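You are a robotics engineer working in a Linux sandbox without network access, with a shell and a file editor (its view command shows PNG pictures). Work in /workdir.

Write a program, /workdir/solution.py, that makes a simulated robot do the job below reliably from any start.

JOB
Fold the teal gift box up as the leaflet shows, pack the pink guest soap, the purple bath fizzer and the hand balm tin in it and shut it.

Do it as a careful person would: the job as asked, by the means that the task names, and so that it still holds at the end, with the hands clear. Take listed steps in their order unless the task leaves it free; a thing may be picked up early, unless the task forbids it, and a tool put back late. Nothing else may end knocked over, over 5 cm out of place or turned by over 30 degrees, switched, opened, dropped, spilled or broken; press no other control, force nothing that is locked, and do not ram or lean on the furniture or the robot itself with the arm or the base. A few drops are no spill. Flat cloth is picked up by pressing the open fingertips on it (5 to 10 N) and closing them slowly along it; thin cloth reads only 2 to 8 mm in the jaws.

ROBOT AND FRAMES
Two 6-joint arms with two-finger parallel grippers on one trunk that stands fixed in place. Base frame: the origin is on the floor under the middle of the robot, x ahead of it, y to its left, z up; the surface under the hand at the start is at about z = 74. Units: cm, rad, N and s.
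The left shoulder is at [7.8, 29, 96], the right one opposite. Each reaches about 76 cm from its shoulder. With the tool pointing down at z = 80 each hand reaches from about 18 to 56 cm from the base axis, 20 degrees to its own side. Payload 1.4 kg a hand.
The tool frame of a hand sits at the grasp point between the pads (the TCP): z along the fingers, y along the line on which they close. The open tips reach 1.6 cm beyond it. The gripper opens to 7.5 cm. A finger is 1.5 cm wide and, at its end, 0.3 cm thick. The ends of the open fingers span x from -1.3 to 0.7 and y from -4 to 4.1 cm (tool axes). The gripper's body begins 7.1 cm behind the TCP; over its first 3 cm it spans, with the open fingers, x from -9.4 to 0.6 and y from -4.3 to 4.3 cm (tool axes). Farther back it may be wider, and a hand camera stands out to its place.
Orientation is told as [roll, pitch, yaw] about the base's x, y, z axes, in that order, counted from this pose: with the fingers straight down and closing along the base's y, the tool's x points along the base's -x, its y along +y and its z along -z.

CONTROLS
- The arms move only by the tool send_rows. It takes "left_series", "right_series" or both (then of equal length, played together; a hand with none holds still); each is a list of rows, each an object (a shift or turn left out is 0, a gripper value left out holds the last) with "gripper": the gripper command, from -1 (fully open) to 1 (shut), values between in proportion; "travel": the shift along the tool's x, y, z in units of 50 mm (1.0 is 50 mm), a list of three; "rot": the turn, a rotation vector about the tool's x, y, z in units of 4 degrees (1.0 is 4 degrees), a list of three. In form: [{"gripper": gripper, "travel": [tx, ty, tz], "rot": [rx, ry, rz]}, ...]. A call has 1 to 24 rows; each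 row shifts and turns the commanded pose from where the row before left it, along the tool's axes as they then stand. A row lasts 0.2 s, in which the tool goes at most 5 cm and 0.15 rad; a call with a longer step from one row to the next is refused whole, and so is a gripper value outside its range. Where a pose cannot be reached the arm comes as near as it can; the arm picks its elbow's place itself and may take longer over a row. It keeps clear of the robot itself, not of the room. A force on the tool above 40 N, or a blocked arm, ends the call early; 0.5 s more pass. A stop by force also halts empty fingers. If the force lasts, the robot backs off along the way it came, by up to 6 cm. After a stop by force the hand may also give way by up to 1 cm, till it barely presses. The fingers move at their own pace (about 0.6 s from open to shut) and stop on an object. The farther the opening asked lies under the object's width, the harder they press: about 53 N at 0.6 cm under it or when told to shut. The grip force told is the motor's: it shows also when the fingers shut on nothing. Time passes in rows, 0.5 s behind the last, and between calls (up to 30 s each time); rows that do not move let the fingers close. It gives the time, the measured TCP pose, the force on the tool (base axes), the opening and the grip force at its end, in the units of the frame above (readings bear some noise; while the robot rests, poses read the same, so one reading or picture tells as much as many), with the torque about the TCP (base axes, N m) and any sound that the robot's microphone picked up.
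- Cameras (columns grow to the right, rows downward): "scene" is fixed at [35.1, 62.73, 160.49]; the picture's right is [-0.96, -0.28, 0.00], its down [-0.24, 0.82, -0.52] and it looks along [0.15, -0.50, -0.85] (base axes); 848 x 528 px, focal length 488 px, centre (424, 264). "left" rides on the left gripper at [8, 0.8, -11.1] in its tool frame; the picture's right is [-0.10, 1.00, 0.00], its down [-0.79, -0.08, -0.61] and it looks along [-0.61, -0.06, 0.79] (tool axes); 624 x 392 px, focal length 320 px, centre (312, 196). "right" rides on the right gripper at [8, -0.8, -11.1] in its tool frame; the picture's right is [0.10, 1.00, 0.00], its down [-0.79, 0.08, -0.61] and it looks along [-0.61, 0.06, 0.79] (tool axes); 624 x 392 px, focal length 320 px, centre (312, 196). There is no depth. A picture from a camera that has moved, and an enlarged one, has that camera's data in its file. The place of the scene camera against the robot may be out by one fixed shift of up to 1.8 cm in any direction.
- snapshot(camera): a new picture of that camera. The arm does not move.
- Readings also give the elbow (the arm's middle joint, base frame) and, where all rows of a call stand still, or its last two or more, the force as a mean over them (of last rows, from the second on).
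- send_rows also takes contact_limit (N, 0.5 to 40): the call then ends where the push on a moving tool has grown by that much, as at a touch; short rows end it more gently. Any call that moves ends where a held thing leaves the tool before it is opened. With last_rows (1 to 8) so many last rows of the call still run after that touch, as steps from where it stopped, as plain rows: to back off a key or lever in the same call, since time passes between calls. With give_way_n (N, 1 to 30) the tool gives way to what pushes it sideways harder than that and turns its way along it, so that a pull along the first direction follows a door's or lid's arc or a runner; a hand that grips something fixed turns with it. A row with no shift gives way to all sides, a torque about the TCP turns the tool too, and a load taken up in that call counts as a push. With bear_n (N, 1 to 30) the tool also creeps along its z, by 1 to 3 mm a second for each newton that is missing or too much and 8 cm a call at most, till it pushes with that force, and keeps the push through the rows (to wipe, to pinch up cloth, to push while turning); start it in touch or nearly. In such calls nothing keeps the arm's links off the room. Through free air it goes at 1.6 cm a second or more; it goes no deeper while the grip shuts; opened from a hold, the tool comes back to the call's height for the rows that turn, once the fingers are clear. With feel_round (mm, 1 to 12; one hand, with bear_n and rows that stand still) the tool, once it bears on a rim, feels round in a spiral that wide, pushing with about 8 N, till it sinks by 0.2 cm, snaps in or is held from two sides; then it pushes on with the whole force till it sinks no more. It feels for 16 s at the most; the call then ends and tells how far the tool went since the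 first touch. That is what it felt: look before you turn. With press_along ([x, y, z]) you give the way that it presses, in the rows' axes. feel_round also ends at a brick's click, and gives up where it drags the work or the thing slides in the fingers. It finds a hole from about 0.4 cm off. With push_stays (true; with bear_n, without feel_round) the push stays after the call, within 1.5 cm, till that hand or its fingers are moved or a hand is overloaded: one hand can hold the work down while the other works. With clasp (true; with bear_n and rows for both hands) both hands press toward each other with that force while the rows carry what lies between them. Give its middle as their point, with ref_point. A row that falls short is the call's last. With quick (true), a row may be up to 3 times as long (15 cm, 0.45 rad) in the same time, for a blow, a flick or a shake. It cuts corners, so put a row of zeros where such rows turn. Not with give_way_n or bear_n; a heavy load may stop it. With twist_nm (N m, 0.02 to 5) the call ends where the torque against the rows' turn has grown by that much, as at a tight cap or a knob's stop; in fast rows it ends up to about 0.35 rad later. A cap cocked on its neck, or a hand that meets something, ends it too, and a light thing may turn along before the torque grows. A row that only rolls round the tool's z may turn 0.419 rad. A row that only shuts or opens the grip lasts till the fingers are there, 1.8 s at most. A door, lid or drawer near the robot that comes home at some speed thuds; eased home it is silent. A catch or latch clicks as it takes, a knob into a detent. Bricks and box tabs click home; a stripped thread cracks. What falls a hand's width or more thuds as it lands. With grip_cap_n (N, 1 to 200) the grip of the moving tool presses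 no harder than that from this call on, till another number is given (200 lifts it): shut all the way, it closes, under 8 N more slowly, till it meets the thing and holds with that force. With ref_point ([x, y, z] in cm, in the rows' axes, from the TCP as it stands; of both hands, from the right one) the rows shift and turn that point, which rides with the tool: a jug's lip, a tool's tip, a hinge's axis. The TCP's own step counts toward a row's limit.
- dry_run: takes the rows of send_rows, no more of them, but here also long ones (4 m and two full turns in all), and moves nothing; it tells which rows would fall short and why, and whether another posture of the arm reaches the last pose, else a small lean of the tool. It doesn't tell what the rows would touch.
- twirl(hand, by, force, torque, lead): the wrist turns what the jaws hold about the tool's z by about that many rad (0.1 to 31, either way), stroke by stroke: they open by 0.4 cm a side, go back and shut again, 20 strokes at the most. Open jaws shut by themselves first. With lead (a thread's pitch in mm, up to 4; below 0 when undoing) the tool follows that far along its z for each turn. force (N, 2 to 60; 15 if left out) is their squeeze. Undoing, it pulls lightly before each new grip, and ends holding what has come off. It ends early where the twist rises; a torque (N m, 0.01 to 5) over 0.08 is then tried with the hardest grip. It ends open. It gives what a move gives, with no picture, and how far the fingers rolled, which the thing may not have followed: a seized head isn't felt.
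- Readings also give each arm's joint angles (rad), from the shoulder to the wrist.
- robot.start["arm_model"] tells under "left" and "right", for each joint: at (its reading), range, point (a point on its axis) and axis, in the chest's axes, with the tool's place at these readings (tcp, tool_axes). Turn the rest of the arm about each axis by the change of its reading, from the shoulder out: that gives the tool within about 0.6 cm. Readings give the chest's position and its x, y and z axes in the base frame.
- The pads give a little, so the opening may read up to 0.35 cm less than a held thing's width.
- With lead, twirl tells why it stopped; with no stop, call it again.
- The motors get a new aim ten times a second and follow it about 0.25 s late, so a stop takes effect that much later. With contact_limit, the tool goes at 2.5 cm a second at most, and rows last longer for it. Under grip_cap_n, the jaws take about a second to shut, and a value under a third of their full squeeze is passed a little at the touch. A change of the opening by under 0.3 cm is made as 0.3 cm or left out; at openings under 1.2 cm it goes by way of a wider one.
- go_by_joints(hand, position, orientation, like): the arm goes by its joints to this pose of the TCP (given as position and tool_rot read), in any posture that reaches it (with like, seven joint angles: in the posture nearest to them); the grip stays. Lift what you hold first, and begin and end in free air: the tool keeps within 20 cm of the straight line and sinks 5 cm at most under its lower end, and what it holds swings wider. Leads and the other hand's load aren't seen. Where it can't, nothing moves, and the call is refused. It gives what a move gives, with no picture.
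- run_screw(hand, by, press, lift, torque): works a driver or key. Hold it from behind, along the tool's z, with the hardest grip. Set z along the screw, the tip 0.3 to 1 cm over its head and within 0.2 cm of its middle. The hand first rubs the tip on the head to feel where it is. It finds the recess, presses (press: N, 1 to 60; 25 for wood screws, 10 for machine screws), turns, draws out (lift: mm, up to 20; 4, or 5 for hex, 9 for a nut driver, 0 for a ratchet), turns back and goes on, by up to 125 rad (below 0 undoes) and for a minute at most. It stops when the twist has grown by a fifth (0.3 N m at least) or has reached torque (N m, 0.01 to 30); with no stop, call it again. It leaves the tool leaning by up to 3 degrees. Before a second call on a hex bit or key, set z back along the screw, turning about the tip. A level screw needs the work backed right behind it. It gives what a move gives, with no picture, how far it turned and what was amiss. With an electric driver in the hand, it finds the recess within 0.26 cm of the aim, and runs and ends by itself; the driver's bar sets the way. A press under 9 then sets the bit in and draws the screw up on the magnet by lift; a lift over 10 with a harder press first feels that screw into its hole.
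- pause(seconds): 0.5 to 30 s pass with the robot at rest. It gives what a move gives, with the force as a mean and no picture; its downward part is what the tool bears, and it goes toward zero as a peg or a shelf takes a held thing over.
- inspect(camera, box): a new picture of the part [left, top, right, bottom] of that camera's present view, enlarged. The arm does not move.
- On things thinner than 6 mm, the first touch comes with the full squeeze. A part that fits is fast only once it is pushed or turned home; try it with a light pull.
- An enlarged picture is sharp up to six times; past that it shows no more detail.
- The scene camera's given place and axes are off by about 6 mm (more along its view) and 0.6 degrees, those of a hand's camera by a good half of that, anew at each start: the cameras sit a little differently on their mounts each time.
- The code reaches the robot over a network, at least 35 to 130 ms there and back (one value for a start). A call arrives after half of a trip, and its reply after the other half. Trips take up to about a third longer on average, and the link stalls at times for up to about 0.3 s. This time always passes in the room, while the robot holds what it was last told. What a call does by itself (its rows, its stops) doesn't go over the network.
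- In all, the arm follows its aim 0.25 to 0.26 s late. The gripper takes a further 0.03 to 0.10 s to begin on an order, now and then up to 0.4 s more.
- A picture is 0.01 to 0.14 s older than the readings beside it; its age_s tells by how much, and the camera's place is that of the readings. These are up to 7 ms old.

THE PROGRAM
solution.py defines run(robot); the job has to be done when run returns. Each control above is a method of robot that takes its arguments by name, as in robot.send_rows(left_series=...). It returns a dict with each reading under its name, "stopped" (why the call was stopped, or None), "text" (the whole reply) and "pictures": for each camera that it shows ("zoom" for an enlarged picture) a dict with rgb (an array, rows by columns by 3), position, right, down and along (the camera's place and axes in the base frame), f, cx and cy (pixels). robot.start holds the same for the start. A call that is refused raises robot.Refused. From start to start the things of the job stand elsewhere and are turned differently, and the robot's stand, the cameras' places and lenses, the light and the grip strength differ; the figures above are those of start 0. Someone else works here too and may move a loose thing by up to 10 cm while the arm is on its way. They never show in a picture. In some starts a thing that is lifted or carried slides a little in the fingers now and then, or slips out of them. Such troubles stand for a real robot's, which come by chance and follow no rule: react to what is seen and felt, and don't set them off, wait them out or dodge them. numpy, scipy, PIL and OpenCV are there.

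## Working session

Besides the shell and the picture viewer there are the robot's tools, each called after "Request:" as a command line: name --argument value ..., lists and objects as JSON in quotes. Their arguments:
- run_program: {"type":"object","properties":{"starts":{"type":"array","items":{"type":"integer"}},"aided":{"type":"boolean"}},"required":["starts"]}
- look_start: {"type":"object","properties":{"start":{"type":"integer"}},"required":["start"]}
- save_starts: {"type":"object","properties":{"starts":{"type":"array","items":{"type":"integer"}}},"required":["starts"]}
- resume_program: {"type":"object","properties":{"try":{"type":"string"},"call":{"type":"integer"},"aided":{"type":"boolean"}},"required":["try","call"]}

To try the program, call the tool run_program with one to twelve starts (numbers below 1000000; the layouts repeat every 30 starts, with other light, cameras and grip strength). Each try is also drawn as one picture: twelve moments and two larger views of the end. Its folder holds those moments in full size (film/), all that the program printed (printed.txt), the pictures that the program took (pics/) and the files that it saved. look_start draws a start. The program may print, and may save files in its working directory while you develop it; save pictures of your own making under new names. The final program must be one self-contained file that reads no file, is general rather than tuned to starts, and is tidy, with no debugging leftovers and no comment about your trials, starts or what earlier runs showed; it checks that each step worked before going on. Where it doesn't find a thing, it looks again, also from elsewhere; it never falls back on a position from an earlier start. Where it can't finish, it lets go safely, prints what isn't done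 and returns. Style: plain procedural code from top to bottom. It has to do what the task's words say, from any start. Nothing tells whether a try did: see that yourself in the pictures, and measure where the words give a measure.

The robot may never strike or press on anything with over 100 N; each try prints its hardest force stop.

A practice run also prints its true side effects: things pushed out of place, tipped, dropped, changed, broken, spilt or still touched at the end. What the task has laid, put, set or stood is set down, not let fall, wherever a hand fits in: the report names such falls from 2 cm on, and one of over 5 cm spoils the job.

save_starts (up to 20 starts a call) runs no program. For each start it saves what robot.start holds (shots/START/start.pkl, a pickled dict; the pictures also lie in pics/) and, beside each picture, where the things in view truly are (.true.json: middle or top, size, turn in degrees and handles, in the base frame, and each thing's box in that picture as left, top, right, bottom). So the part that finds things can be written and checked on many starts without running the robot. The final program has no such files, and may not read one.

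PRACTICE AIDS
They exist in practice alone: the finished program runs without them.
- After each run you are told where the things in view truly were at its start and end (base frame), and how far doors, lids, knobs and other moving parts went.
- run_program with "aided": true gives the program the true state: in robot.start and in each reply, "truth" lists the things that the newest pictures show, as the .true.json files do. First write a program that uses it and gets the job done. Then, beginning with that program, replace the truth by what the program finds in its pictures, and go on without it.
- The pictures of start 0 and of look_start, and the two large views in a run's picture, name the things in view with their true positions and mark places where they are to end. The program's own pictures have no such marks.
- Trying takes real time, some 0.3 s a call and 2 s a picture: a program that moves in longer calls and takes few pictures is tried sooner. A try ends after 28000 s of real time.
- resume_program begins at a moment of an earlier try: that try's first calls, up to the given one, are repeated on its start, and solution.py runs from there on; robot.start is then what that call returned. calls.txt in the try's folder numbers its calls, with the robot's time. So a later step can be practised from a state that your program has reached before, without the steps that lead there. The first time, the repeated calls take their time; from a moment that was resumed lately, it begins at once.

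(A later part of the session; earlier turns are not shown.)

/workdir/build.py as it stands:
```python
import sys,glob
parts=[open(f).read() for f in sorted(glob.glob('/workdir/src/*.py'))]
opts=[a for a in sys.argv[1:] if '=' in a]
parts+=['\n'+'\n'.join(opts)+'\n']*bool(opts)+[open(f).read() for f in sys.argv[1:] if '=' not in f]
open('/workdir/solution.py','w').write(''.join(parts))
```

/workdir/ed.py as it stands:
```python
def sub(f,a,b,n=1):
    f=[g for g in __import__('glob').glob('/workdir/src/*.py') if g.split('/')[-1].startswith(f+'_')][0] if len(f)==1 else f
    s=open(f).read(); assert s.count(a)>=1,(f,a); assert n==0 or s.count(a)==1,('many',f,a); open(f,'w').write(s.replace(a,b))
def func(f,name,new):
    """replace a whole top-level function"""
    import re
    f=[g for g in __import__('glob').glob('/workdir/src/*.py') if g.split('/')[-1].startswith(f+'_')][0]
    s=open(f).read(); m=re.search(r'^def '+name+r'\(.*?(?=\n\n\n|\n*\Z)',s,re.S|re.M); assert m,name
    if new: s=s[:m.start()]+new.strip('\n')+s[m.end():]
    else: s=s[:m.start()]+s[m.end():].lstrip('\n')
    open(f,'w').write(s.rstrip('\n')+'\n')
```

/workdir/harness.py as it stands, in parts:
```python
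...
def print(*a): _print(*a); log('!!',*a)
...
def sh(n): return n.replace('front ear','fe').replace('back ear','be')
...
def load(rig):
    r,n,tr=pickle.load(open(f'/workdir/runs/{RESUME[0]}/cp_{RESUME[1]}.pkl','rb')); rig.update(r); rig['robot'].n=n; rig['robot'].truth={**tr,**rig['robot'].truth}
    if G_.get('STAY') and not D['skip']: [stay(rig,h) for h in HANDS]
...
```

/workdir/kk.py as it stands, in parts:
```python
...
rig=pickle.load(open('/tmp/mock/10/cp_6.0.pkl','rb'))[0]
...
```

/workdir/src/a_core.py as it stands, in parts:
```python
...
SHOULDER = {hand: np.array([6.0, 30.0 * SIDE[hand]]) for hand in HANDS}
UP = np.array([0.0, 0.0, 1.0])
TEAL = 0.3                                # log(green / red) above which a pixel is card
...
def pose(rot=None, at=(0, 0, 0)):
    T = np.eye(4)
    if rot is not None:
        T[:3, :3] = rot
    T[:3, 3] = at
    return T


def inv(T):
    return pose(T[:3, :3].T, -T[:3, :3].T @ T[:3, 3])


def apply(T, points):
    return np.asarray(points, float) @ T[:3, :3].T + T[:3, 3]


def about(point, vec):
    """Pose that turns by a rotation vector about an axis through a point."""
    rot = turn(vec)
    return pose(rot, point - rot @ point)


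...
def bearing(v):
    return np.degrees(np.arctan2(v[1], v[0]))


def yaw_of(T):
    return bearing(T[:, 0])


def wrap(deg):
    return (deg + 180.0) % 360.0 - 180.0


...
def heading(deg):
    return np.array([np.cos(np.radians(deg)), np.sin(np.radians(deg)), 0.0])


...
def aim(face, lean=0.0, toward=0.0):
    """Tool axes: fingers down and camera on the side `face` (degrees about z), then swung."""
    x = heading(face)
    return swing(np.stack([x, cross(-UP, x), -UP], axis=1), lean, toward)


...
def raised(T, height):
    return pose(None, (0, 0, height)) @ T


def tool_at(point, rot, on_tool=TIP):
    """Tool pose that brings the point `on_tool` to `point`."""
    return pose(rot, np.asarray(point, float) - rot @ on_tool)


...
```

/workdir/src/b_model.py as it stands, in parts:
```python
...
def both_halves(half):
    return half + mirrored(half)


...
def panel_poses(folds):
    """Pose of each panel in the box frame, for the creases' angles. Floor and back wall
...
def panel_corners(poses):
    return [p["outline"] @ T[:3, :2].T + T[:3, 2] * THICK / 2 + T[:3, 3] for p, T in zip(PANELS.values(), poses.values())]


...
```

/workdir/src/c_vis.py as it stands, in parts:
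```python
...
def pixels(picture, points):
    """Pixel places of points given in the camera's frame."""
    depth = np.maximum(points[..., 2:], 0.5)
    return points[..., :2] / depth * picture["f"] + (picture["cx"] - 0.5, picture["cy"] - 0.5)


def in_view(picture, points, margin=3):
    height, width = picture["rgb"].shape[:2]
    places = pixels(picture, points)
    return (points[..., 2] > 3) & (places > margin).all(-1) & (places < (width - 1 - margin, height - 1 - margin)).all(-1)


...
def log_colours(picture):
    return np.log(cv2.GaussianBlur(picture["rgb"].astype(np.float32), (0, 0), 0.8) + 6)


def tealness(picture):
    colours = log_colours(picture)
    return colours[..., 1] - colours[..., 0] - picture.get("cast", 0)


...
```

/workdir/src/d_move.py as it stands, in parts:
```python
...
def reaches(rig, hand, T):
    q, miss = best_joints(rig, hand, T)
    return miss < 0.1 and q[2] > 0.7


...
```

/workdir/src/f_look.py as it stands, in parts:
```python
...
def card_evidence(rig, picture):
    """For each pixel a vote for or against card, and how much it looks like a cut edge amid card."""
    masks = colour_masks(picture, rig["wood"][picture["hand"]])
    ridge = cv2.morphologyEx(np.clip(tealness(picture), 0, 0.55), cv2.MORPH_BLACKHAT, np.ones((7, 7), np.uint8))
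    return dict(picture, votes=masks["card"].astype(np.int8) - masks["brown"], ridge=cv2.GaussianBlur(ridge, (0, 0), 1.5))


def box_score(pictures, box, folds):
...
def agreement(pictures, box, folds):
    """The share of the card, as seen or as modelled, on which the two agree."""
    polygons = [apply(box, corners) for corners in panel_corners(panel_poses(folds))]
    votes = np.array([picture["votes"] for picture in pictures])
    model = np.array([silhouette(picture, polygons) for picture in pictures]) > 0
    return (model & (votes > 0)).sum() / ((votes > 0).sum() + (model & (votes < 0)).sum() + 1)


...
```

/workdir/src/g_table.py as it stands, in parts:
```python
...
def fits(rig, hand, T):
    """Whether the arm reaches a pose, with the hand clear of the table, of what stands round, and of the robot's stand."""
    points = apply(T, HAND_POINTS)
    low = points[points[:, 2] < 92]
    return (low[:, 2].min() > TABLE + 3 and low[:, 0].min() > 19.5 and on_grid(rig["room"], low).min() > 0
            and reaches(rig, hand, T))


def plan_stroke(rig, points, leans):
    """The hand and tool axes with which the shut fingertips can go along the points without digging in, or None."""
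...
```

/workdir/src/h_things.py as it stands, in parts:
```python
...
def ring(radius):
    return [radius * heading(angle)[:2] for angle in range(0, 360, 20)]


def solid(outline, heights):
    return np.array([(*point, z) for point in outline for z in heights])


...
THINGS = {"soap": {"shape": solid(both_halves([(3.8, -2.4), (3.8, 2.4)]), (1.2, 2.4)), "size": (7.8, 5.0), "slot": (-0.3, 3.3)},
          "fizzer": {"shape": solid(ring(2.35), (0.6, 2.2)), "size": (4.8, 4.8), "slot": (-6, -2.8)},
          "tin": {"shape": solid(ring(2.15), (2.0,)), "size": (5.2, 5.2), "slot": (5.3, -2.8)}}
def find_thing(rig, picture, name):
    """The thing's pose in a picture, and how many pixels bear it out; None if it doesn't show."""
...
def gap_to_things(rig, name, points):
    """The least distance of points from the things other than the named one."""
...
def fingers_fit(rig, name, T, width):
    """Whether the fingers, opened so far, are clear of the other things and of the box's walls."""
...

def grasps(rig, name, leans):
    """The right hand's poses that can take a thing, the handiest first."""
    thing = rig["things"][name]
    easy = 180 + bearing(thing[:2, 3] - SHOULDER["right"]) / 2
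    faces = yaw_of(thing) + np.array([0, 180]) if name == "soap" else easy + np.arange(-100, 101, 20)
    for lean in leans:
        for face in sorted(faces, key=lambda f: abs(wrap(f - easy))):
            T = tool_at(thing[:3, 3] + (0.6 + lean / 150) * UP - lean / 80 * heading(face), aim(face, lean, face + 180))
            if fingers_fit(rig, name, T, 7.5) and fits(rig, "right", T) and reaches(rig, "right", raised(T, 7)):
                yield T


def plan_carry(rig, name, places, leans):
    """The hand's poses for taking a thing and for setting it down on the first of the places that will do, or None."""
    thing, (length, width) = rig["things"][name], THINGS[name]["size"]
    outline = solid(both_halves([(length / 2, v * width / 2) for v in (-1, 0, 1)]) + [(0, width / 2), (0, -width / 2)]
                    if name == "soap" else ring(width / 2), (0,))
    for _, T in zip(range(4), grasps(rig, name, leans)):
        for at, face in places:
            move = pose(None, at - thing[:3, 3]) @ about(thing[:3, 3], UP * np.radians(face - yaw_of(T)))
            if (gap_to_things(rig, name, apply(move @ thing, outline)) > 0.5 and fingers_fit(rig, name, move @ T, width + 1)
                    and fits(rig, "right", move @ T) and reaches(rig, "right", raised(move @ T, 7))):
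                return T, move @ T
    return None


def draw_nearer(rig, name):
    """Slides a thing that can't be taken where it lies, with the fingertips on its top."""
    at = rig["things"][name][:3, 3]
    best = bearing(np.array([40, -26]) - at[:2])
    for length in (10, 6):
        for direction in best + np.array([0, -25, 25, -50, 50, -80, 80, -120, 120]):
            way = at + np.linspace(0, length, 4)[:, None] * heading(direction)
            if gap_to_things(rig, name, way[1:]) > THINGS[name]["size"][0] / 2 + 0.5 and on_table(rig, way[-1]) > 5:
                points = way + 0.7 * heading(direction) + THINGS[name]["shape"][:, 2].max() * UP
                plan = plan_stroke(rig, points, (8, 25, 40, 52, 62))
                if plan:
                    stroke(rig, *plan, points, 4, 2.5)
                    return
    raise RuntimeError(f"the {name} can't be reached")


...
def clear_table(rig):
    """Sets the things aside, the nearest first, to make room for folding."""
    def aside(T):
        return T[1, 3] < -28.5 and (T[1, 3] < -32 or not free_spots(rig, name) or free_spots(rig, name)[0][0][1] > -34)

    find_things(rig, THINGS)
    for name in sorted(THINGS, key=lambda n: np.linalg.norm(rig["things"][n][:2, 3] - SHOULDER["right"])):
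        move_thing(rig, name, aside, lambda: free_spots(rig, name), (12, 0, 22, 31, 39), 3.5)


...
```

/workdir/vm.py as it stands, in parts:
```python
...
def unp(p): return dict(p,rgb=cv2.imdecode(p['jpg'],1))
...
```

View /workdir/a.png

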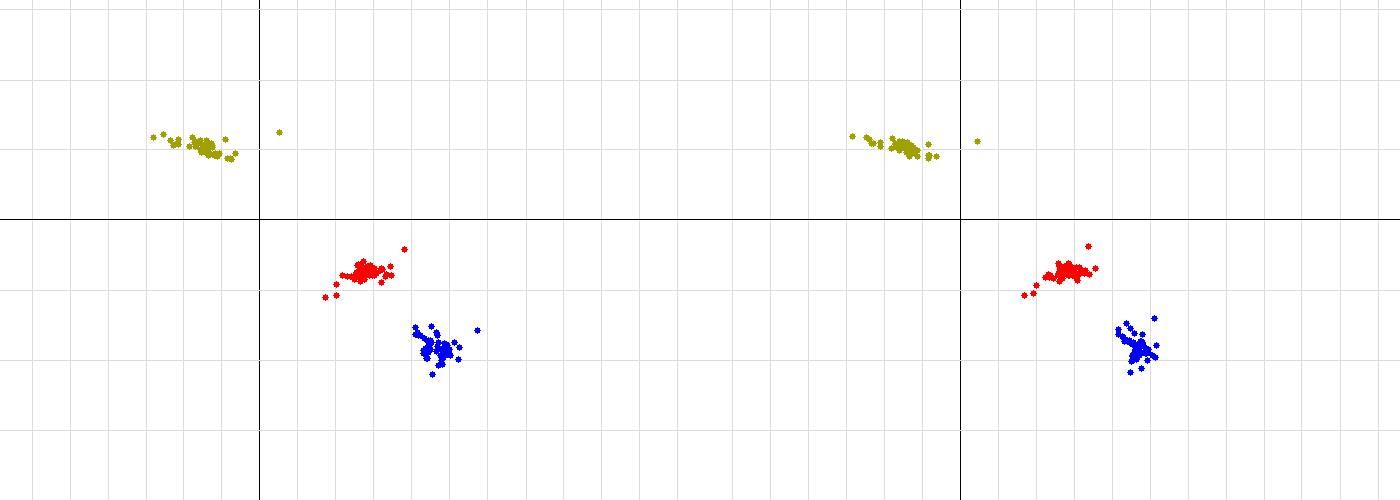

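```bash
cd /workdir && python3 - <<'E'
from ed import *
func('c','colour_masks','''
def colour_masks(picture, wood):
    """Which pixels show the table, the card and each of the things, by their colour against the table's."""
    red, green, blue = np.moveaxis(log_colours(picture) - wood, -1, 0)
    blue = blue - red
    green = green - red - blue / 3
    purple = blue - 2 * green
    return {"table": (np.abs(green) < 0.06) & (np.abs(blue) < 0.16) & (red > -0.8),
            "brown": (blue < 0.16) & (red > -1.0), "card": tealness(picture) > TEAL,
            "soap": (green < -0.03) & (purple > 0.28) & (purple < 0.62) & (red > -0.65),
            "fizzer": (green < -0.11) & (purple > 0.62) & (blue > 0.3) & (red > -1.3),
            "tin": (green > 0.055) & (green - 0.42 * blue > 0.09) & (blue < 0.1) & (red > -0.8)}
''')
E
python3 build.py OVERRIDE=1 harness.py
cat > tt.py <<'E'
# checks find_thing on all saved thing_*.pkl
from vm import *
import glob
ft=S.find_thing.__closure__[0].cell_contents
bad=[];N=0;E_={n:[] for n in THINGS}
for f in sorted(sum([glob.glob(f'/workdir/runs/{a}*/thing_*.pkl') for a in sys.argv[1:]],[])):
    d=pickle.load(open(f,'rb')); p=unp(d['pic']); rig={'wood':d['wood'],'edge':d['edge'],'things':{}}
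    if d.get('off') is None: continue
    for n in THINGS:
        r=ft(rig,p,n); t=d['truth'][n]
        if not t: continue
        c=np.array(t['centre'])+np.r_[d['off'][:2],0]; vis=in_view(p,apply(inv(p['pose']),c),15)
        e=r and np.r_[r[0][:2,3]-c[:2],wrap(2*(yaw_of(r[0])-t['yaw']-d['off'][2]))/2*(n=='soap')]
        N+=vis
        if r and vis: E_[n].append(e)
        if (r and np.abs(e/(1,1,6)).max()>1.2) or (vis and not r):
            print(f[14:],n,'vis' if vis else 'edge',c[:2],e,r and r[1]); 
            m=colour_masks(p,d['wood'][p['hand']]); im=p['rgb'].copy()
            for k,col in(('soap',(255,0,0)),('fizzer',(0,0,255)),('tin',(0,255,0))): im[m[k]]=col
            cv2.putText(im,f[14:]+n,(5,20),0,.6,(255,255,255),2); bad.append(cv2.resize(im,(468,294)))
print(N,{n:(len(v),np.median(np.abs(v),0)) for n,v in E_.items()})
if bad:
    bad=bad[:12]
    while len(bad)%3: bad.append(bad[0]*0)
    cv2.imwrite('/workdir/a.png',np.vstack([np.hstack(bad[i:i+3]) for i in range(0,len(bad),3)])[...,::-1])
E
python3 tt.py 05 06
```

```text
059_start0/thing_037.pkl soap vis [41.6 -6. ] None None
059_start0/thing_075.pkl soap vis [ 47.2 -37.4] [-1.5  0.6 -1.7] 1789.0
059_start0/thing_085.pkl soap vis [ 47.2 -37.4] [-1.5  0.4  0.3] 1410.0
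059_start0/thing_085.pkl tin vis [ 56.3 -37.2] None None
059_start0/thing_087.pkl soap vis [ 47.2 -37.4] [-1.2  0.6  0.3] 2259.0
059_start18/thing_056.pkl fizzer vis [ 47.2 -31.9] None None
059_start18/thing_056.pkl tin vis [ 51.4 -25.7] None None
060_start18/thing_040.pkl tin vis [ 51.5 -25.6] None None
060_start18/thing_042.pkl tin vis [ 51.5 -25.6] None None
060_start18/thing_044.pkl tin vis [ 51.5 -25.6] None None
060_start18/thing_046.pkl tin vis [ 51.5 -25.6] None None
060_start18/thing_048.pkl tin vis [ 51.5 -25.6] None None
060_start18/thing_050.pkl tin vis [ 51.5 -25.6] None None
060_start18/thing_052.pkl tin vis [ 51.5 -25.6] None None
060_start3/thing_037.pkl tin vis [ 66.6 -17.7] None None
060_start3/thing_043.pkl soap vis [ 57.1 -25.7] [ 1.4 -0.1 -0.5] 1227.0
060_start3/thing_043.pkl tin vis [ 66.6 -17.7] None None
060_start3/thing_045.pkl fizzer vis [ 56.3 -12.8] [-0.2  1.5  0. ] 548.0
060_start3/thing_045.pkl tin vis [ 66.6 -17.7] [0.4 1.4 0. ] 151.0
060_start30/thing_036.pkl soap vis [41.6 -6. ] None None
060_start30/thing_040.pkl tin vis [ 57.4 -14.2] None None
060_start30/thing_050.pkl soap vis [41.6 -6. ] None None
060_start30/thing_062.pkl soap vis [ 47.  -33.2] [-1.3  0.5  2.3] 1486.0
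060_start30/thing_072.pkl soap vis [ 47.  -33.2] None None
060_start30/thing_072.pkl tin vis [ 56.3 -31.2] None None
060_start7/thing_036.pkl soap vis [36.7 -3.9] [-1.4 -0.7 -0.8] 1765.0
060_start7/thing_036.pkl fizzer vis [45.9  1.8] [-1.4 -0.8 -0. ] 368.0
060_start7/thing_036.pkl tin vis [ 55.3 -18.6] [-1.4 -0.5 -0. ] 375.0
060_start7/thing_038.pkl tin vis [ 55.3 -18.6] None None
060_start7/thing_040.pkl soap vis [36.7 -3.9] [-1.2 -0.3  1.2] 8203.0
060_start7/thing_040.pkl fizzer vis [45.9  1.8] [-1.2 -0.5 -0. ] 1787.0
060_start7/thing_048.pkl soap vis [ 38.1 -37.5] [-1.6  0.7  3.2] 2491.0
060_start7/thing_048.pkl tin vis [ 55.3 -18.6] None None
060_start7/thing_050.pkl tin vis [ 55.3 -18.6] [-1.2 -0.8 -0. ] 3523.0
060_start7/thing_060.pkl soap vis [ 38.1 -37.5] [-1.8  0.1  2.2] 2147.0
060_start7/thing_060.pkl fizzer vis [45.9  1.8] [-1.6 -0.9 -0. ] 366.0
060_start7/thing_060.pkl tin vis [ 54.6 -21. ] [-1.6 -0.6 -0. ] 389.0
060_start7/thing_062.pkl soap vis [ 38.1 -37.5] [-1.4  0.6  0.2] 3148.0
060_start7/thing_064.pkl soap vis [ 38.1 -37.5] [-1.6 -0.7  0.2] 2695.0
060_start7/thing_064.pkl fizzer vis [45.9  1.8] [-1.4 -1.9 -0. ] 1069.0
060_start7/thing_064.pkl tin vis [ 54.6 -21. ] [-1.5 -1.3 -0. ] 574.0
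060_start7/thing_066.pkl tin vis [ 54.6 -21. ] [-1.5 -0.9 -0. ] 3617.0
060_start7/thing_074.pkl soap vis [ 38.1 -37.5] [-1.8 -0.   2.2] 2095.0
060_start7/thing_074.pkl fizzer vis [45.9  1.8] [-1.6 -0.9 -0. ] 514.0
060_start7/thing_074.pkl tin vis [ 47.9 -37.2] None None
060_start7/thing_076.pkl soap vis [ 38.1 -37.5] [-1.5  0.7 -0.8] 3079.0
060_start7/thing_086.pkl soap vis [ 38.1 -37.5] [-1.7  0.7  0.2] 2482.0
060_start7/thing_086.pkl fizzer vis [ 55.8 -36.9] [-1.7 -0.  -0. ] 649.0
060_start7/thing_086.pkl tin vis [ 47.9 -37.2] [-1.5 -0.1 -0. ] 584.0
062_start30/thing_367.pkl soap vis [ 47.  -33.2] [-1.4 -0.5  0.3] 1324.0
062_start30/thing_397.pkl fizzer vis [45.6 -7.2] None None
062_start30/thing_402.pkl fizzer vis [45.6 -7.2] None None
062_start30/thing_407.pkl fizzer vis [45.6 -7.2] None None
062_start30/thing_412.pkl fizzer vis [45.6 -7.2] None None
062_start30/thing_417.pkl fizzer vis [45.6 -7.2] None None
062_start30/thing_422.pkl fizzer vis [45.6 -7.2] None None
191 {'soap': (58, array([0.7, 0.4, 0.7])), 'fizzer': (54, array([0.8, 0.2, 0. ])), 'tin': (52, array([0.6, 0.4, 0. ]))}
```

View /workdir/a.png

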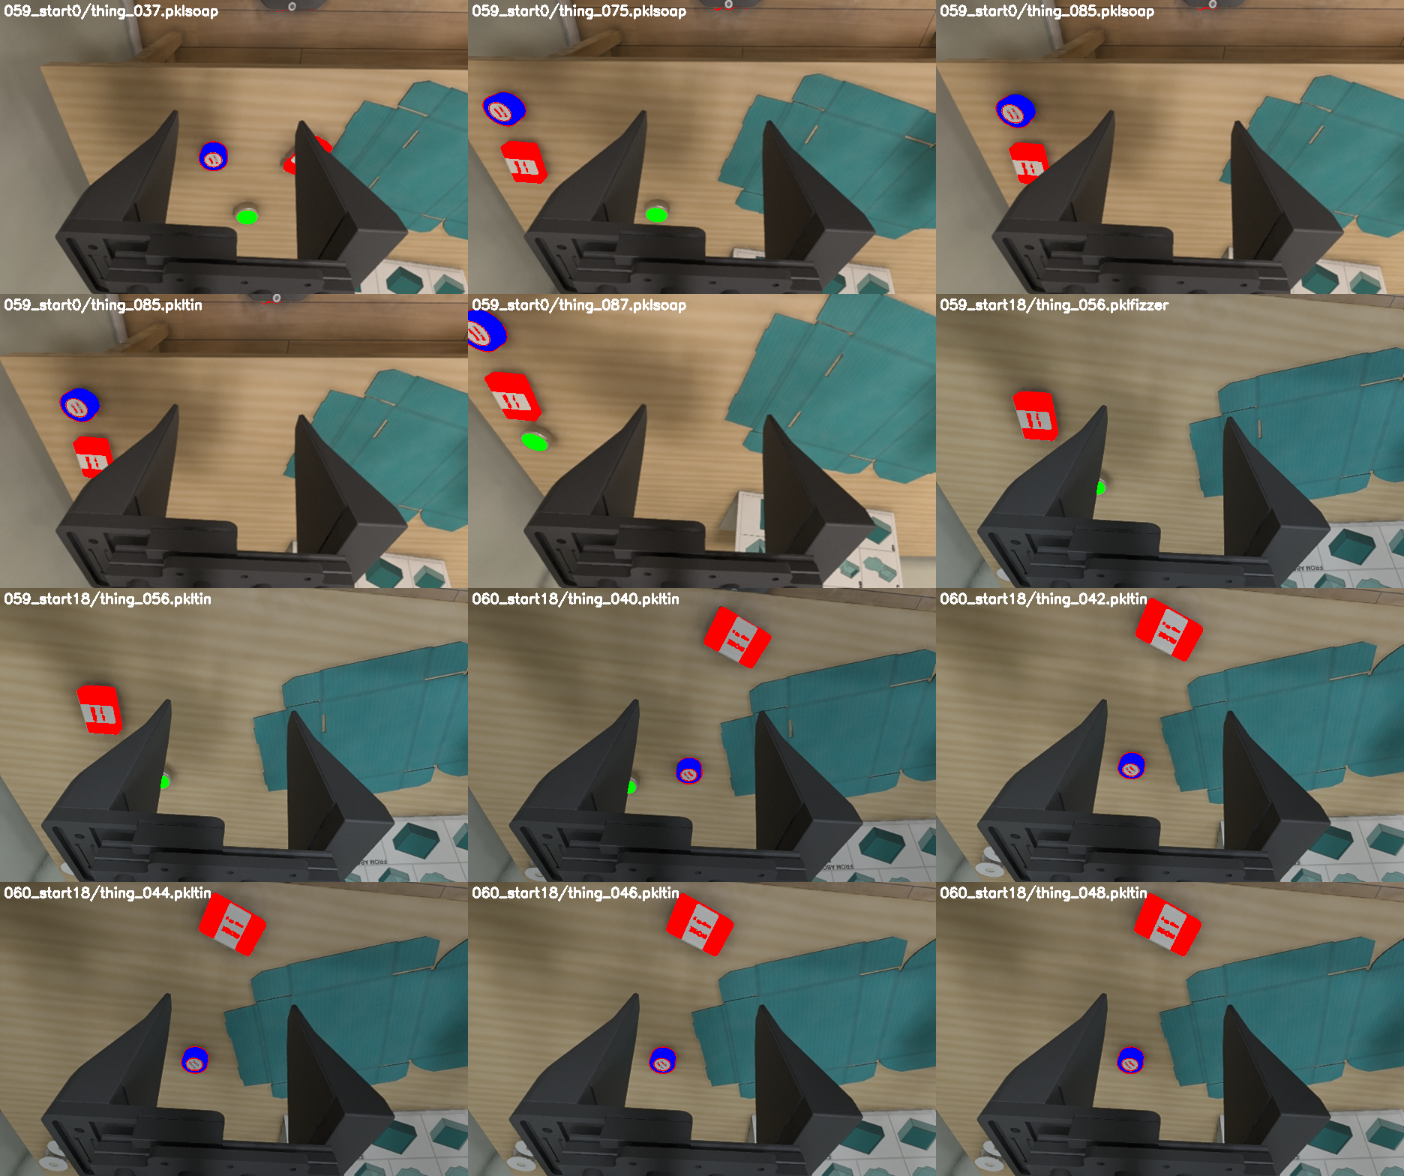

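```bash
cd /workdir && grep -h "^box" runs/06*/log.txt runs/059*/log.txt | cut -c1-200; grep -h "thing" runs/060_start7/log.txt | head -20
```

```text
box [40.7 12.2] 18 off [-0.9 0.6 1.1] edge 20.0 0.0 dq [-1.2 0.3 0.2 3. 1.2 6.9] [0.5 0.3 0.1 0.2 -1.2 -5.4] misfit 1.9 14 [-0.5 16.2 -5.9] [90. -57.2 27.2]
box [48.5 19.5] 23 off [-0.3 1.1 1.5] edge 31.9 5.0 dq [-0.9 0.5 -0.4 1.9 1.5 -1.5] [2.1 0.1 -0.2 -2. 2. -1.2] misfit 2.5 13 [5. 31.8 113.6] [95. -58.8 3.6]
box [43.6 17.8] -12 off [0.1 -0.2 -1.3] edge 25.8 5.0 dq [0.9 -0.1 0.1 -0.6 1.2 -1.5] [-0.7 0.5 -0.2 1.7 1.4 3.5] misfit 1.6 14 [5. 25.8 117.8] [95. -50.8 7.6]
box [39.2 30.9] -36 off [0.7 -0.4 -1.2] edge 19.3 1.5 dq [0.2 -0.3 0.2 -1.8 -0.6 3.1] [-1.4 0.7 0.2 1.5 1.1 2.1] misfit 2.1 13 [1.5 19.2 42.9] [91.5 -49.8 19.8]
box [43.6 17.8] -12 off [0.1 -0.2 -1.3] edge 25.8 4.5 dq [0.8 -0.1 0. -0.5 1.2 -1.5] [-0.6 0.3 -0.2 1.7 1.4 3.6] misfit 1.7 14
box [40.6 12.1] 18 off [-1. 0.5 1.1] edge 21.9 13.5 dq [-1.2 0.3 0.2 3.1 1.2 6.9] [0.5 0.2 0.2 0.1 -1.3 -5.4] misfit 2.0 14
 thing40 soap (array([35.6, -4.2]), 17, 7197) err [-0.4 -0.4 0.2]
 thing50 tin (array([54.2, -19.7]), 0, 1128) err [-0. -0.8 -0.]
 STOP 94.4 stopped in row 6 (right hand): the held thing left the tool; the commanded pose is now the measured one
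!! Trouble with the tin: stopped in row 6 (right hand): the held thing left the tool; the commanded pose is now the measured one.
 thing64 fizzer (array([44.6, -0.1]), 0, 573) err [-0.7 -1.8 -0.]
 thing64 tin (array([53. , -22.3]), 0, 176) err [-0.5 -1. -0.]
 thing66 tin (array([53.2, -21.9]), 0, 1082) err [-0.3 -0.5 -0.]
 thing78 fizzer (array([45. , 1.4]), 0, 2846) err [-0.2 -0.3 -0.]
 STOP 696.2 stopped in row 5 (right hand): the held thing left the tool; the commanded pose is now the measured one
!! Trouble with the front wall: stopped in row 5 (right hand): the held thing left the tool; the commanded pose is now the measured one.
```

```bash
cd /workdir && python3 - <<'E'
from ed import *
func('h','grasps','''
def grasps(rig, name, leans):
    """The right hand's poses that can take a thing, the handiest first: a few for each lean."""
    thing, poses = rig["things"][name], []
    easy = 180 + bearing(thing[:2, 3] - SHOULDER["right"]) / 2
    faces = yaw_of(thing) + np.array([0, 180]) if name == "soap" else easy + np.arange(-100, 101, 20)
    for lean in leans:
        tools = (tool_at(thing[:3, 3] + (0.6 + abs(lean) / 150) * UP - lean / 80 * heading(face), aim(face, lean, face + 180))
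                 for face in sorted(faces, key=lambda f: abs(wrap(f - easy))))
        able = (T for T in tools if fingers_fit(rig, name, T, 7.5) and fits(rig, "right", T) and reaches(rig, "right", raised(T, 7)))
        poses += [T for _, T in zip(range(2), able)]
    return poses
''')
func('h','plan_carry','''
def plan_carry(rig, name, places, leans):
    """The hand's poses for taking a thing and for setting it down on the first of the places that will do, or None."""
    thing, (length, width) = rig["things"][name], THINGS[name]["size"]
    outline = solid(both_halves([(length / 2, v * width / 2) for v in (-1, 0, 1)]) + [(0, width / 2), (0, -width / 2)]
                    if name == "soap" else ring(width / 2), (0,))
    poses = grasps(rig, name, leans)
    for at, face in places:
        for T in poses:
            move = pose(None, at - thing[:3, 3]) @ about(thing[:3, 3], UP * np.radians(face - yaw_of(T)))
            if (gap_to_things(rig, name, apply(move @ thing, outline)) > 0.5 and fingers_fit(rig, name, move @ T, width + 1)
                    and fits(rig, "right", move @ T) and reaches(rig, "right", raised(move @ T, 7))):
                return T, move @ T
    return None
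''')
sub('h','(12, 0, 22, 31, 39), 3.5','(12, 0, 22, -15, 31, 39, -25), 3.5')
sub('h','plan_stroke(rig, points, (8, 25, 40, 52, 62))','plan_stroke(rig, points, (8, 25, -15, 40, -28, 52, 62))')
E
cat mock.py mockall.sh; cat kk.py
```

```text
"""Kinematic stand-in for smoke tests: python3 mock.py START"""
import sys,os,pickle,copy,numpy as np,cv2,time,json,inspect
N=int(sys.argv[1]); sys.path.insert(0,'/workdir'); os.makedirs(f'/tmp/mock/{N}',exist_ok=True); os.chdir(f'/tmp/mock/{N}')
import solution as S, clear
from scipy.spatial.transform import Rotation
EDGE={0:(24,-3),1:(36,8),2:(20,-6),3:(30,5),4:(20,-5),5:(21,-3),6:(19,0),7:(18,0),8:(30,-3),9:(27,5),10:(24,3),11:(25,-2),12:(24,4),13:(24,-5),14:(25,-5),15:(29,-7),16:(22,0),17:(24,0),18:(21,0),19:(24,-4)}[N%30]
class Robot:
    class Refused(Exception): pass
    def __init__(s,n):
        s.start=pickle.load(open(f'/workdir/shots/{n}/start.pkl','rb')); th=[]
        for m in (n%30,n%30+30):
            for c in ['scene','left','right']:
                if os.path.exists(f'/workdir/shots/{m}'): th+=json.load(open(f'/workdir/shots/{m}/pics/000_{c}.true.json'))['things']
        T={t['name']:t for t in th[::-1]}; s.start.pop('truth',None); b=T['teal gift box']; s.B=S.flat_pose(*b['centre'][:2],b['yaw']); s.folds={}
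        s.things={n:S.flat_pose(*T[v]['centre'][:2],T[v]['yaw']) for n,v in S.ITEMS.items()}
        s.arm={h:S.make_arm(s.start,h) for h in S.HANDS}; s.q={h:S.read_joints(s.start,h) for h in S.HANDS}
        s.cmd={h:S.read_pose(s.start,h) for h in S.HANDS}; s.w={h:7.5 for h in S.HANDS}; s.t=0; s.qr=dict(s.q); s.held=None
        s.M={h:S.inv(s.cmd[h])@S.camera_pose(s.start['pictures'][h]) for h in S.HANDS}
    def reply(s):
        r={'time_s':s.t,'stopped':None,'text':'','pictures':{}}; fn=[f.f_code.co_name for f,_ in __import__('traceback').walk_stack(sys._getframe())]
        for h in S.HANDS:
            T=S.forward(s.arm[h],s.qr[h])[0]; r[h+'_position']=T[:3,3]; r[h+'_tool_rot']=Rotation.from_matrix(T[:3,:3]@np.diag([-1.,1,-1])).as_euler('xyz')
            r[h+'_joint angles']=np.insert(s.qr[h],2,0); r[h+'_grip_width']=max(s.w[h],.85 if 'fold_front' in fn else .22); r[h+'_gripper_force']=0; r[h+'_force']=[0,0,0]
        if 'seat_tabs' in fn and 'transit' not in fn: r['text']='heard: click'
        if s.w['right']>5: s.held=None
        elif s.held: s.things[s.held[0]]=T@s.held[1]
        elif 'carry' in fn:
            for n,P in s.things.items():
                if np.linalg.norm(P[:3,3]-S.apply(T,S.TIP))<2: s.held=(n,S.inv(T)@P)
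        if s.held: r['right_grip_width']=4.9
        return r
    def send_rows(s,left_series=None,right_series=None,**kw):
        n=len(left_series or right_series); assert 1<=n<=24; g1=g2=g3=99; short=0
        for k in range(n):
            for h,rows in (('left',left_series),('right',right_series)):
                if not rows: continue
                r=rows[k]; tr=np.array(r['travel'])*5; ro=np.radians(np.array(r['rot'])*4); assert np.linalg.norm(tr)<=5.001 and np.linalg.norm(ro)<=.1501,(tr,ro)
                s.cmd[h]=s.cmd[h]@S.pose(S.turn(ro),tr); s.w[h]=(1-r['gripper'])*3.75
                s.q[h],m=S.solve_joints(s.arm[h],s.cmd[h],s.q[h]); short=max(short,m)
                P=S.apply(s.cmd[h],S.HAND_POINTS); g3=min(g3,np.maximum(P[:,0]-17.5,P[:,2]-89).min())
            g1=min(g1,clear.links(S,s.arm,s.q))
        T={h:S.aimed(s.rig,h)[0] for h in S.HANDS}; g2=clear.hands(S,T,s.w)
        for h in S.HANDS: s.qr[h]=S.solve_joints(s.arm[h],T[h],s.q[h])[0]-s.rig['dq'][h] if h in s.rig['aim'] else s.q[h]
        if g1<2 or g2<2 or g3<1.5 or short>.4: S.log(f'MOCK t{s.t:.0f} links {g1:.1f} hands {g2:.1f} stand {g3:.1f} short {short:.1f}',' < '.join([f'{f.f_code.co_name}:{l-f.f_code.co_firstlineno}' for f,l in __import__('traceback').walk_stack(sys._getframe()) if 'solution' in f.f_code.co_filename and f.f_code.co_name not in ('send','glide','_','<lambda>','g')][:3]))
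        s.t+=.55+.2*n; return s.reply()
    def snapshot(s,camera):
        p=dict(s.start['pictures'][camera]); s.t+=.1
        if camera!='scene':
            C=S.forward(s.arm[camera],s.qr[camera])[0]@s.M[camera]; p.update(position=C[:3,3],right=C[:3,0],down=C[:3,1],along=C[:3,2])
        C=S.camera_pose(p); H,W=p['rgb'].shape[:2]; u,v=np.meshgrid(np.arange(W)+.5-p['cx'],np.arange(H)+.5-p['cy']); d=np.stack([u,v,u*0+p['f']],-1)@C[:3,:3].T
        G=S.apply(S.inv(S.flat_pose(EDGE[0],0,EDGE[1])),C[:3,3]+d*((74-C[2,3])/np.minimum(d[...,2:],-1e-3)))
        im=np.zeros_like(p['rgb']); im[:]=(160,138,100); im[(G[...,0]<0)|(G[...,1]<-50)]=(100,78,50); im[(G[...,0]>41)&(G[...,1]>3)&(G[...,1]<43)]=(200,200,200)
        def poly(P,c):
            P=S.apply(S.inv(C),P)
            if (P[:,2]>1).all(): cv2.fillConvexPoly(im,cv2.convexHull((S.pixels(p,P)*16).astype(np.int32)),c,cv2.LINE_AA,4)
        for P in S.panel_corners(S.panel_poses(s.folds)): poly(S.apply(s.B,P),(55,110,115))
        for n,c in (('soap',(200,165,170)),('fizzer',(150,120,190)),('tin',(200,180,90))): poly(S.apply(s.things[n],S.THINGS[n]['shape']),c)
        if camera!='scene':
            for y in (-1,1): poly(S.apply(C@S.inv(s.M[camera]),[(.55,y*(s.w[camera]/2+.15),1.6),(.55,y*s.w[camera]/2,-5),(.55,y*(s.w[camera]/2+2),-5),(-8,y*s.w[camera]/2,-5)]),(30,30,30))
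        p['rgb']=im; return {'pictures':{camera:p,'zoom':p},'text':'','time_s':s.t}
r=Robot(N)
@S.wrapf('send')
def _(f,rig,*a,**k): r.rig=rig; return f(rig,*a,**k)
rng=np.random.default_rng(N)
@S.wrapf('look')
def _(f,rig,e):
    r.B=rig['box']; r.folds={**rig['folds'],**e}; f(rig,e)
@S.wrapf('fit_box')
def _(f,pics,box,folds,names): return f(pics,box,folds,names) if os.environ.get('FIT') else (1,r.B,dict(r.folds))
@S.wrapf('push_once')
def _(f,rig,g): f(rig,g); rig['box']=rig['box']@S.nudge(rng.normal(size=6)*(.6,.6,0,0,0,.04))
@S.wrapf('stroke')
def _(f,rig,h,rot,pts,press,drag):
    f(rig,h,rot,pts,press,drag)
    for n,P in r.things.items():
        if pts[0][2]>75 and np.linalg.norm(P[:2,3]-pts[0][:2])<2: P[:3,3]+=pts[-1]-pts[0]
S.run(r); S.log('sim',r.t)
#!/bin/bash
export OMP_NUM_THREADS=1 OPENBLAS_NUM_THREADS=1
L=${@:-$(seq 0 19)}
echo $L | tr ' ' '\n' | xargs -P2 -I{} sh -c 'python3 /workdir/mock.py {} > /tmp/mock/out{}.txt 2>&1'
for n in $L; do echo "$n: $(tail -1 /tmp/mock/out$n.txt | cut -c1-110) $(grep -c predicted /tmp/mock/$n/log.txt) pushes $(grep -c stroke /tmp/mock/$n/log.txt) strokes $(tail -1 /tmp/mock/$n/log.txt | cut -c1-8)"; done
python3 - $L <<'P'
import sys,re,collections
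W=collections.defaultdict(dict)
for n in sys.argv[1:]:
    cp='0'
    for l in open(f'/tmp/mock/{n}/log.txt'):
        if l.startswith('CP'): cp=l.split()[1]
        m=re.match(r' MISS (\w+) ([\d.]+) \[.*\] (.*)',l)
        if m: k=(cp,'miss '+m[1],m[3]); W[k][n]=max(W[k].get(n,0),float(m[2]))
        m=re.match(r'MOCK t\d+ links (\S+) hands (\S+) stand (\S+) short (\S+) (\S+ < \S+)',l)
        if m:
            for nm,v,bad,f in (('links',m[1],float(m[1])<1.5,min),('hands',m[2],float(m[2])<1.5,min),('stand',m[3],float(m[3])<1.5,min),('short',m[4],float(m[4])>.4,max)):
                if bad: k=(cp,nm,m[5].replace(' ','')); W[k][n]=f(W[k].get(n,float(v)),float(v))
for k in sorted(W): print(*k,len(W[k]),' '.join(f'{n}:{v}' for n,v in list(W[k].items())[:7]))
P
import pickle,numpy as np,os,sys
sys.path.insert(0,'/workdir'); os.makedirs('/tmp/t',exist_ok=True); os.chdir('/tmp/t')
import solution as S, clear
from solution import *
print=S._print
rig=pickle.load(open('/tmp/mock/10/cp_6.0.pkl','rb'))[0]
for h in HANDS: rig['dq'][h]=np.zeros(6)
def ev(TL,TR,w=(0,0)):
    T={'left':TL,'right':TR}; r={h:best_joints(rig,h,T[h]) for h in HANDS}
    st=min(np.maximum(P[:,0]-17.5,P[:,2]-89).min() for P in (apply(T[h],HAND_POINTS) for h in HANDS))
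    return np.array([clear.links(S,rig['arm'],{h:r[h][0] for h in HANDS}),clear.hands(S,T,dict(zip(HANDS,w))),st,-r['left'][1],-r['right'][1]])
def worst(pairs,w=(0,0)): return np.min([ev(a,b,w) for a,b in pairs],0)
def holdT(h,B,at,rot):
    rig['box']=B; p=np.array([*at,.3]); t=low_corner(rot); return B@tool_at(p,leaning_out(rig,h,p,rot,t),t)
```

```bash
cd /workdir && python3 build.py OVERRIDE=1 harness.py && cat > lk.py <<'E'
# replays saved looks: python3 lk.py RUN/look_NNN.pkl ... draws model outlines
from vm import *
import glob,time
def orig(f): return f.__closure__[0].cell_contents
def load(f):
    d=pickle.load(open(f if f[0]=='/' else '/workdir/runs/'+f,'rb')); d['pics']=[unp(p) for p in d['pics']]; return d
def draw(p,box,folds,col,im):
    for c in panel_corners(panel_poses(folds)):
        cv2.polylines(im,[np.round(pixels(p,apply(inv(p['pose'])@box,c))*16).astype(np.int32)],True,col,1,cv2.LINE_AA,4)
if __name__=='__main__':
    rows=[]
    for f in sys.argv[1:]:
        d=load(f); pics=[card_evidence(d,p) for p in d['pics']]; T,A=d['truth']; row=[]
        print(f,d['expected'],'after',agreement(pics,*d['after']),box_score(pics,*d['after']))
        if T is not None: print('truth',agreement(pics,T,A),box_score(pics,T,A),{S.sh(k):(round(v),round(d['before'][1][k]),round(d['after'][1][k])) for k,v in A.items()})
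        for p in pics:
            im=p['rgb'].copy(); draw(p,*d['after'],(255,0,0),im)
            if T is not None: draw(p,T,A,(255,255,0),im)
            row.append(im)
        rows.append(np.hstack(row))
    cv2.imwrite('/workdir/a.png',np.vstack(rows)[...,::-1])
E
python3 lk.py 062_start30/look_316.pkl; grep look runs/062_start30/log.txt | cut -c1-170
```

```text
062_start30/look_316.pkl {'wing-': 96} after 0.9616647549648022 85448.766
truth 0.9596971946637871 85892.78 {'fe-': (90, 90, 78), 'side-': (89, 90, 89), 'front': (90, 90, 98), 'top': (80, 82, 94), 'inner': (99, 98, 105), 'be-': (82, 86, 105), 'back': (28, 0, 20), 'fe+': (90, 90, 129), 'side+': (89, 90, 97), 'wing-': (95, 8, 75), 'be+': (82, 85, 88), 'lid': (-1, 0, 6), 'flap': (7, 8, 26), 'wing+': (7, 8, 102), 'floor': (0, 29, 5)}
 look239 [39. -6.1] -5 ag0.97 err[0.1 -0.1] 0.9 front=90/90 top=82/70 inner=114/108
 look256 [39. -5.8] -5 ag0.97 err[0.1 0.] 0.2 front=88/90 top=71/80 inner=115/99
 look267 [38.9 -6.1] -6 ag0.97 err[0. -0.2] 0.7
 look278 [38.8 -6.1] -6 ag0.97 err[0.1 -0.2] 0.7
 look289 [38.5 -6.] -6 ag0.97 err[-0.1 -0.2] 0.4
 look298 [38.6 -6.] -6 ag0.98 err[-0.1 -0.2] 0.6 floor=29/28
 look316 [38.5 -5.8] -8 ag0.96 err[-0.2 0.1] -1.2 top=94/80 be-=105/82 fe+=129/90 wing-=75/95 flap=26/7 wing+=102/7
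 look325 [39.7 -8.4] 5 ag0.95 err[-0.2 -0.6] -1.1 top=94/80
 look343 [39.8 -8.1] 6 ag0.96 err[-0.2 -0.3] -0.3 top=94/80 wing+=103/99
 look356 [39.6 -6.9] 7 ag0.95 err[-0.3 -0.2] -0.0 top=94/80 flap=71/62
 look365 [39.5 -7.1] 7 ag0.97 err[-0.1 -0.4] 0.1 top=94/80 back=18/22 floor=2/0
```

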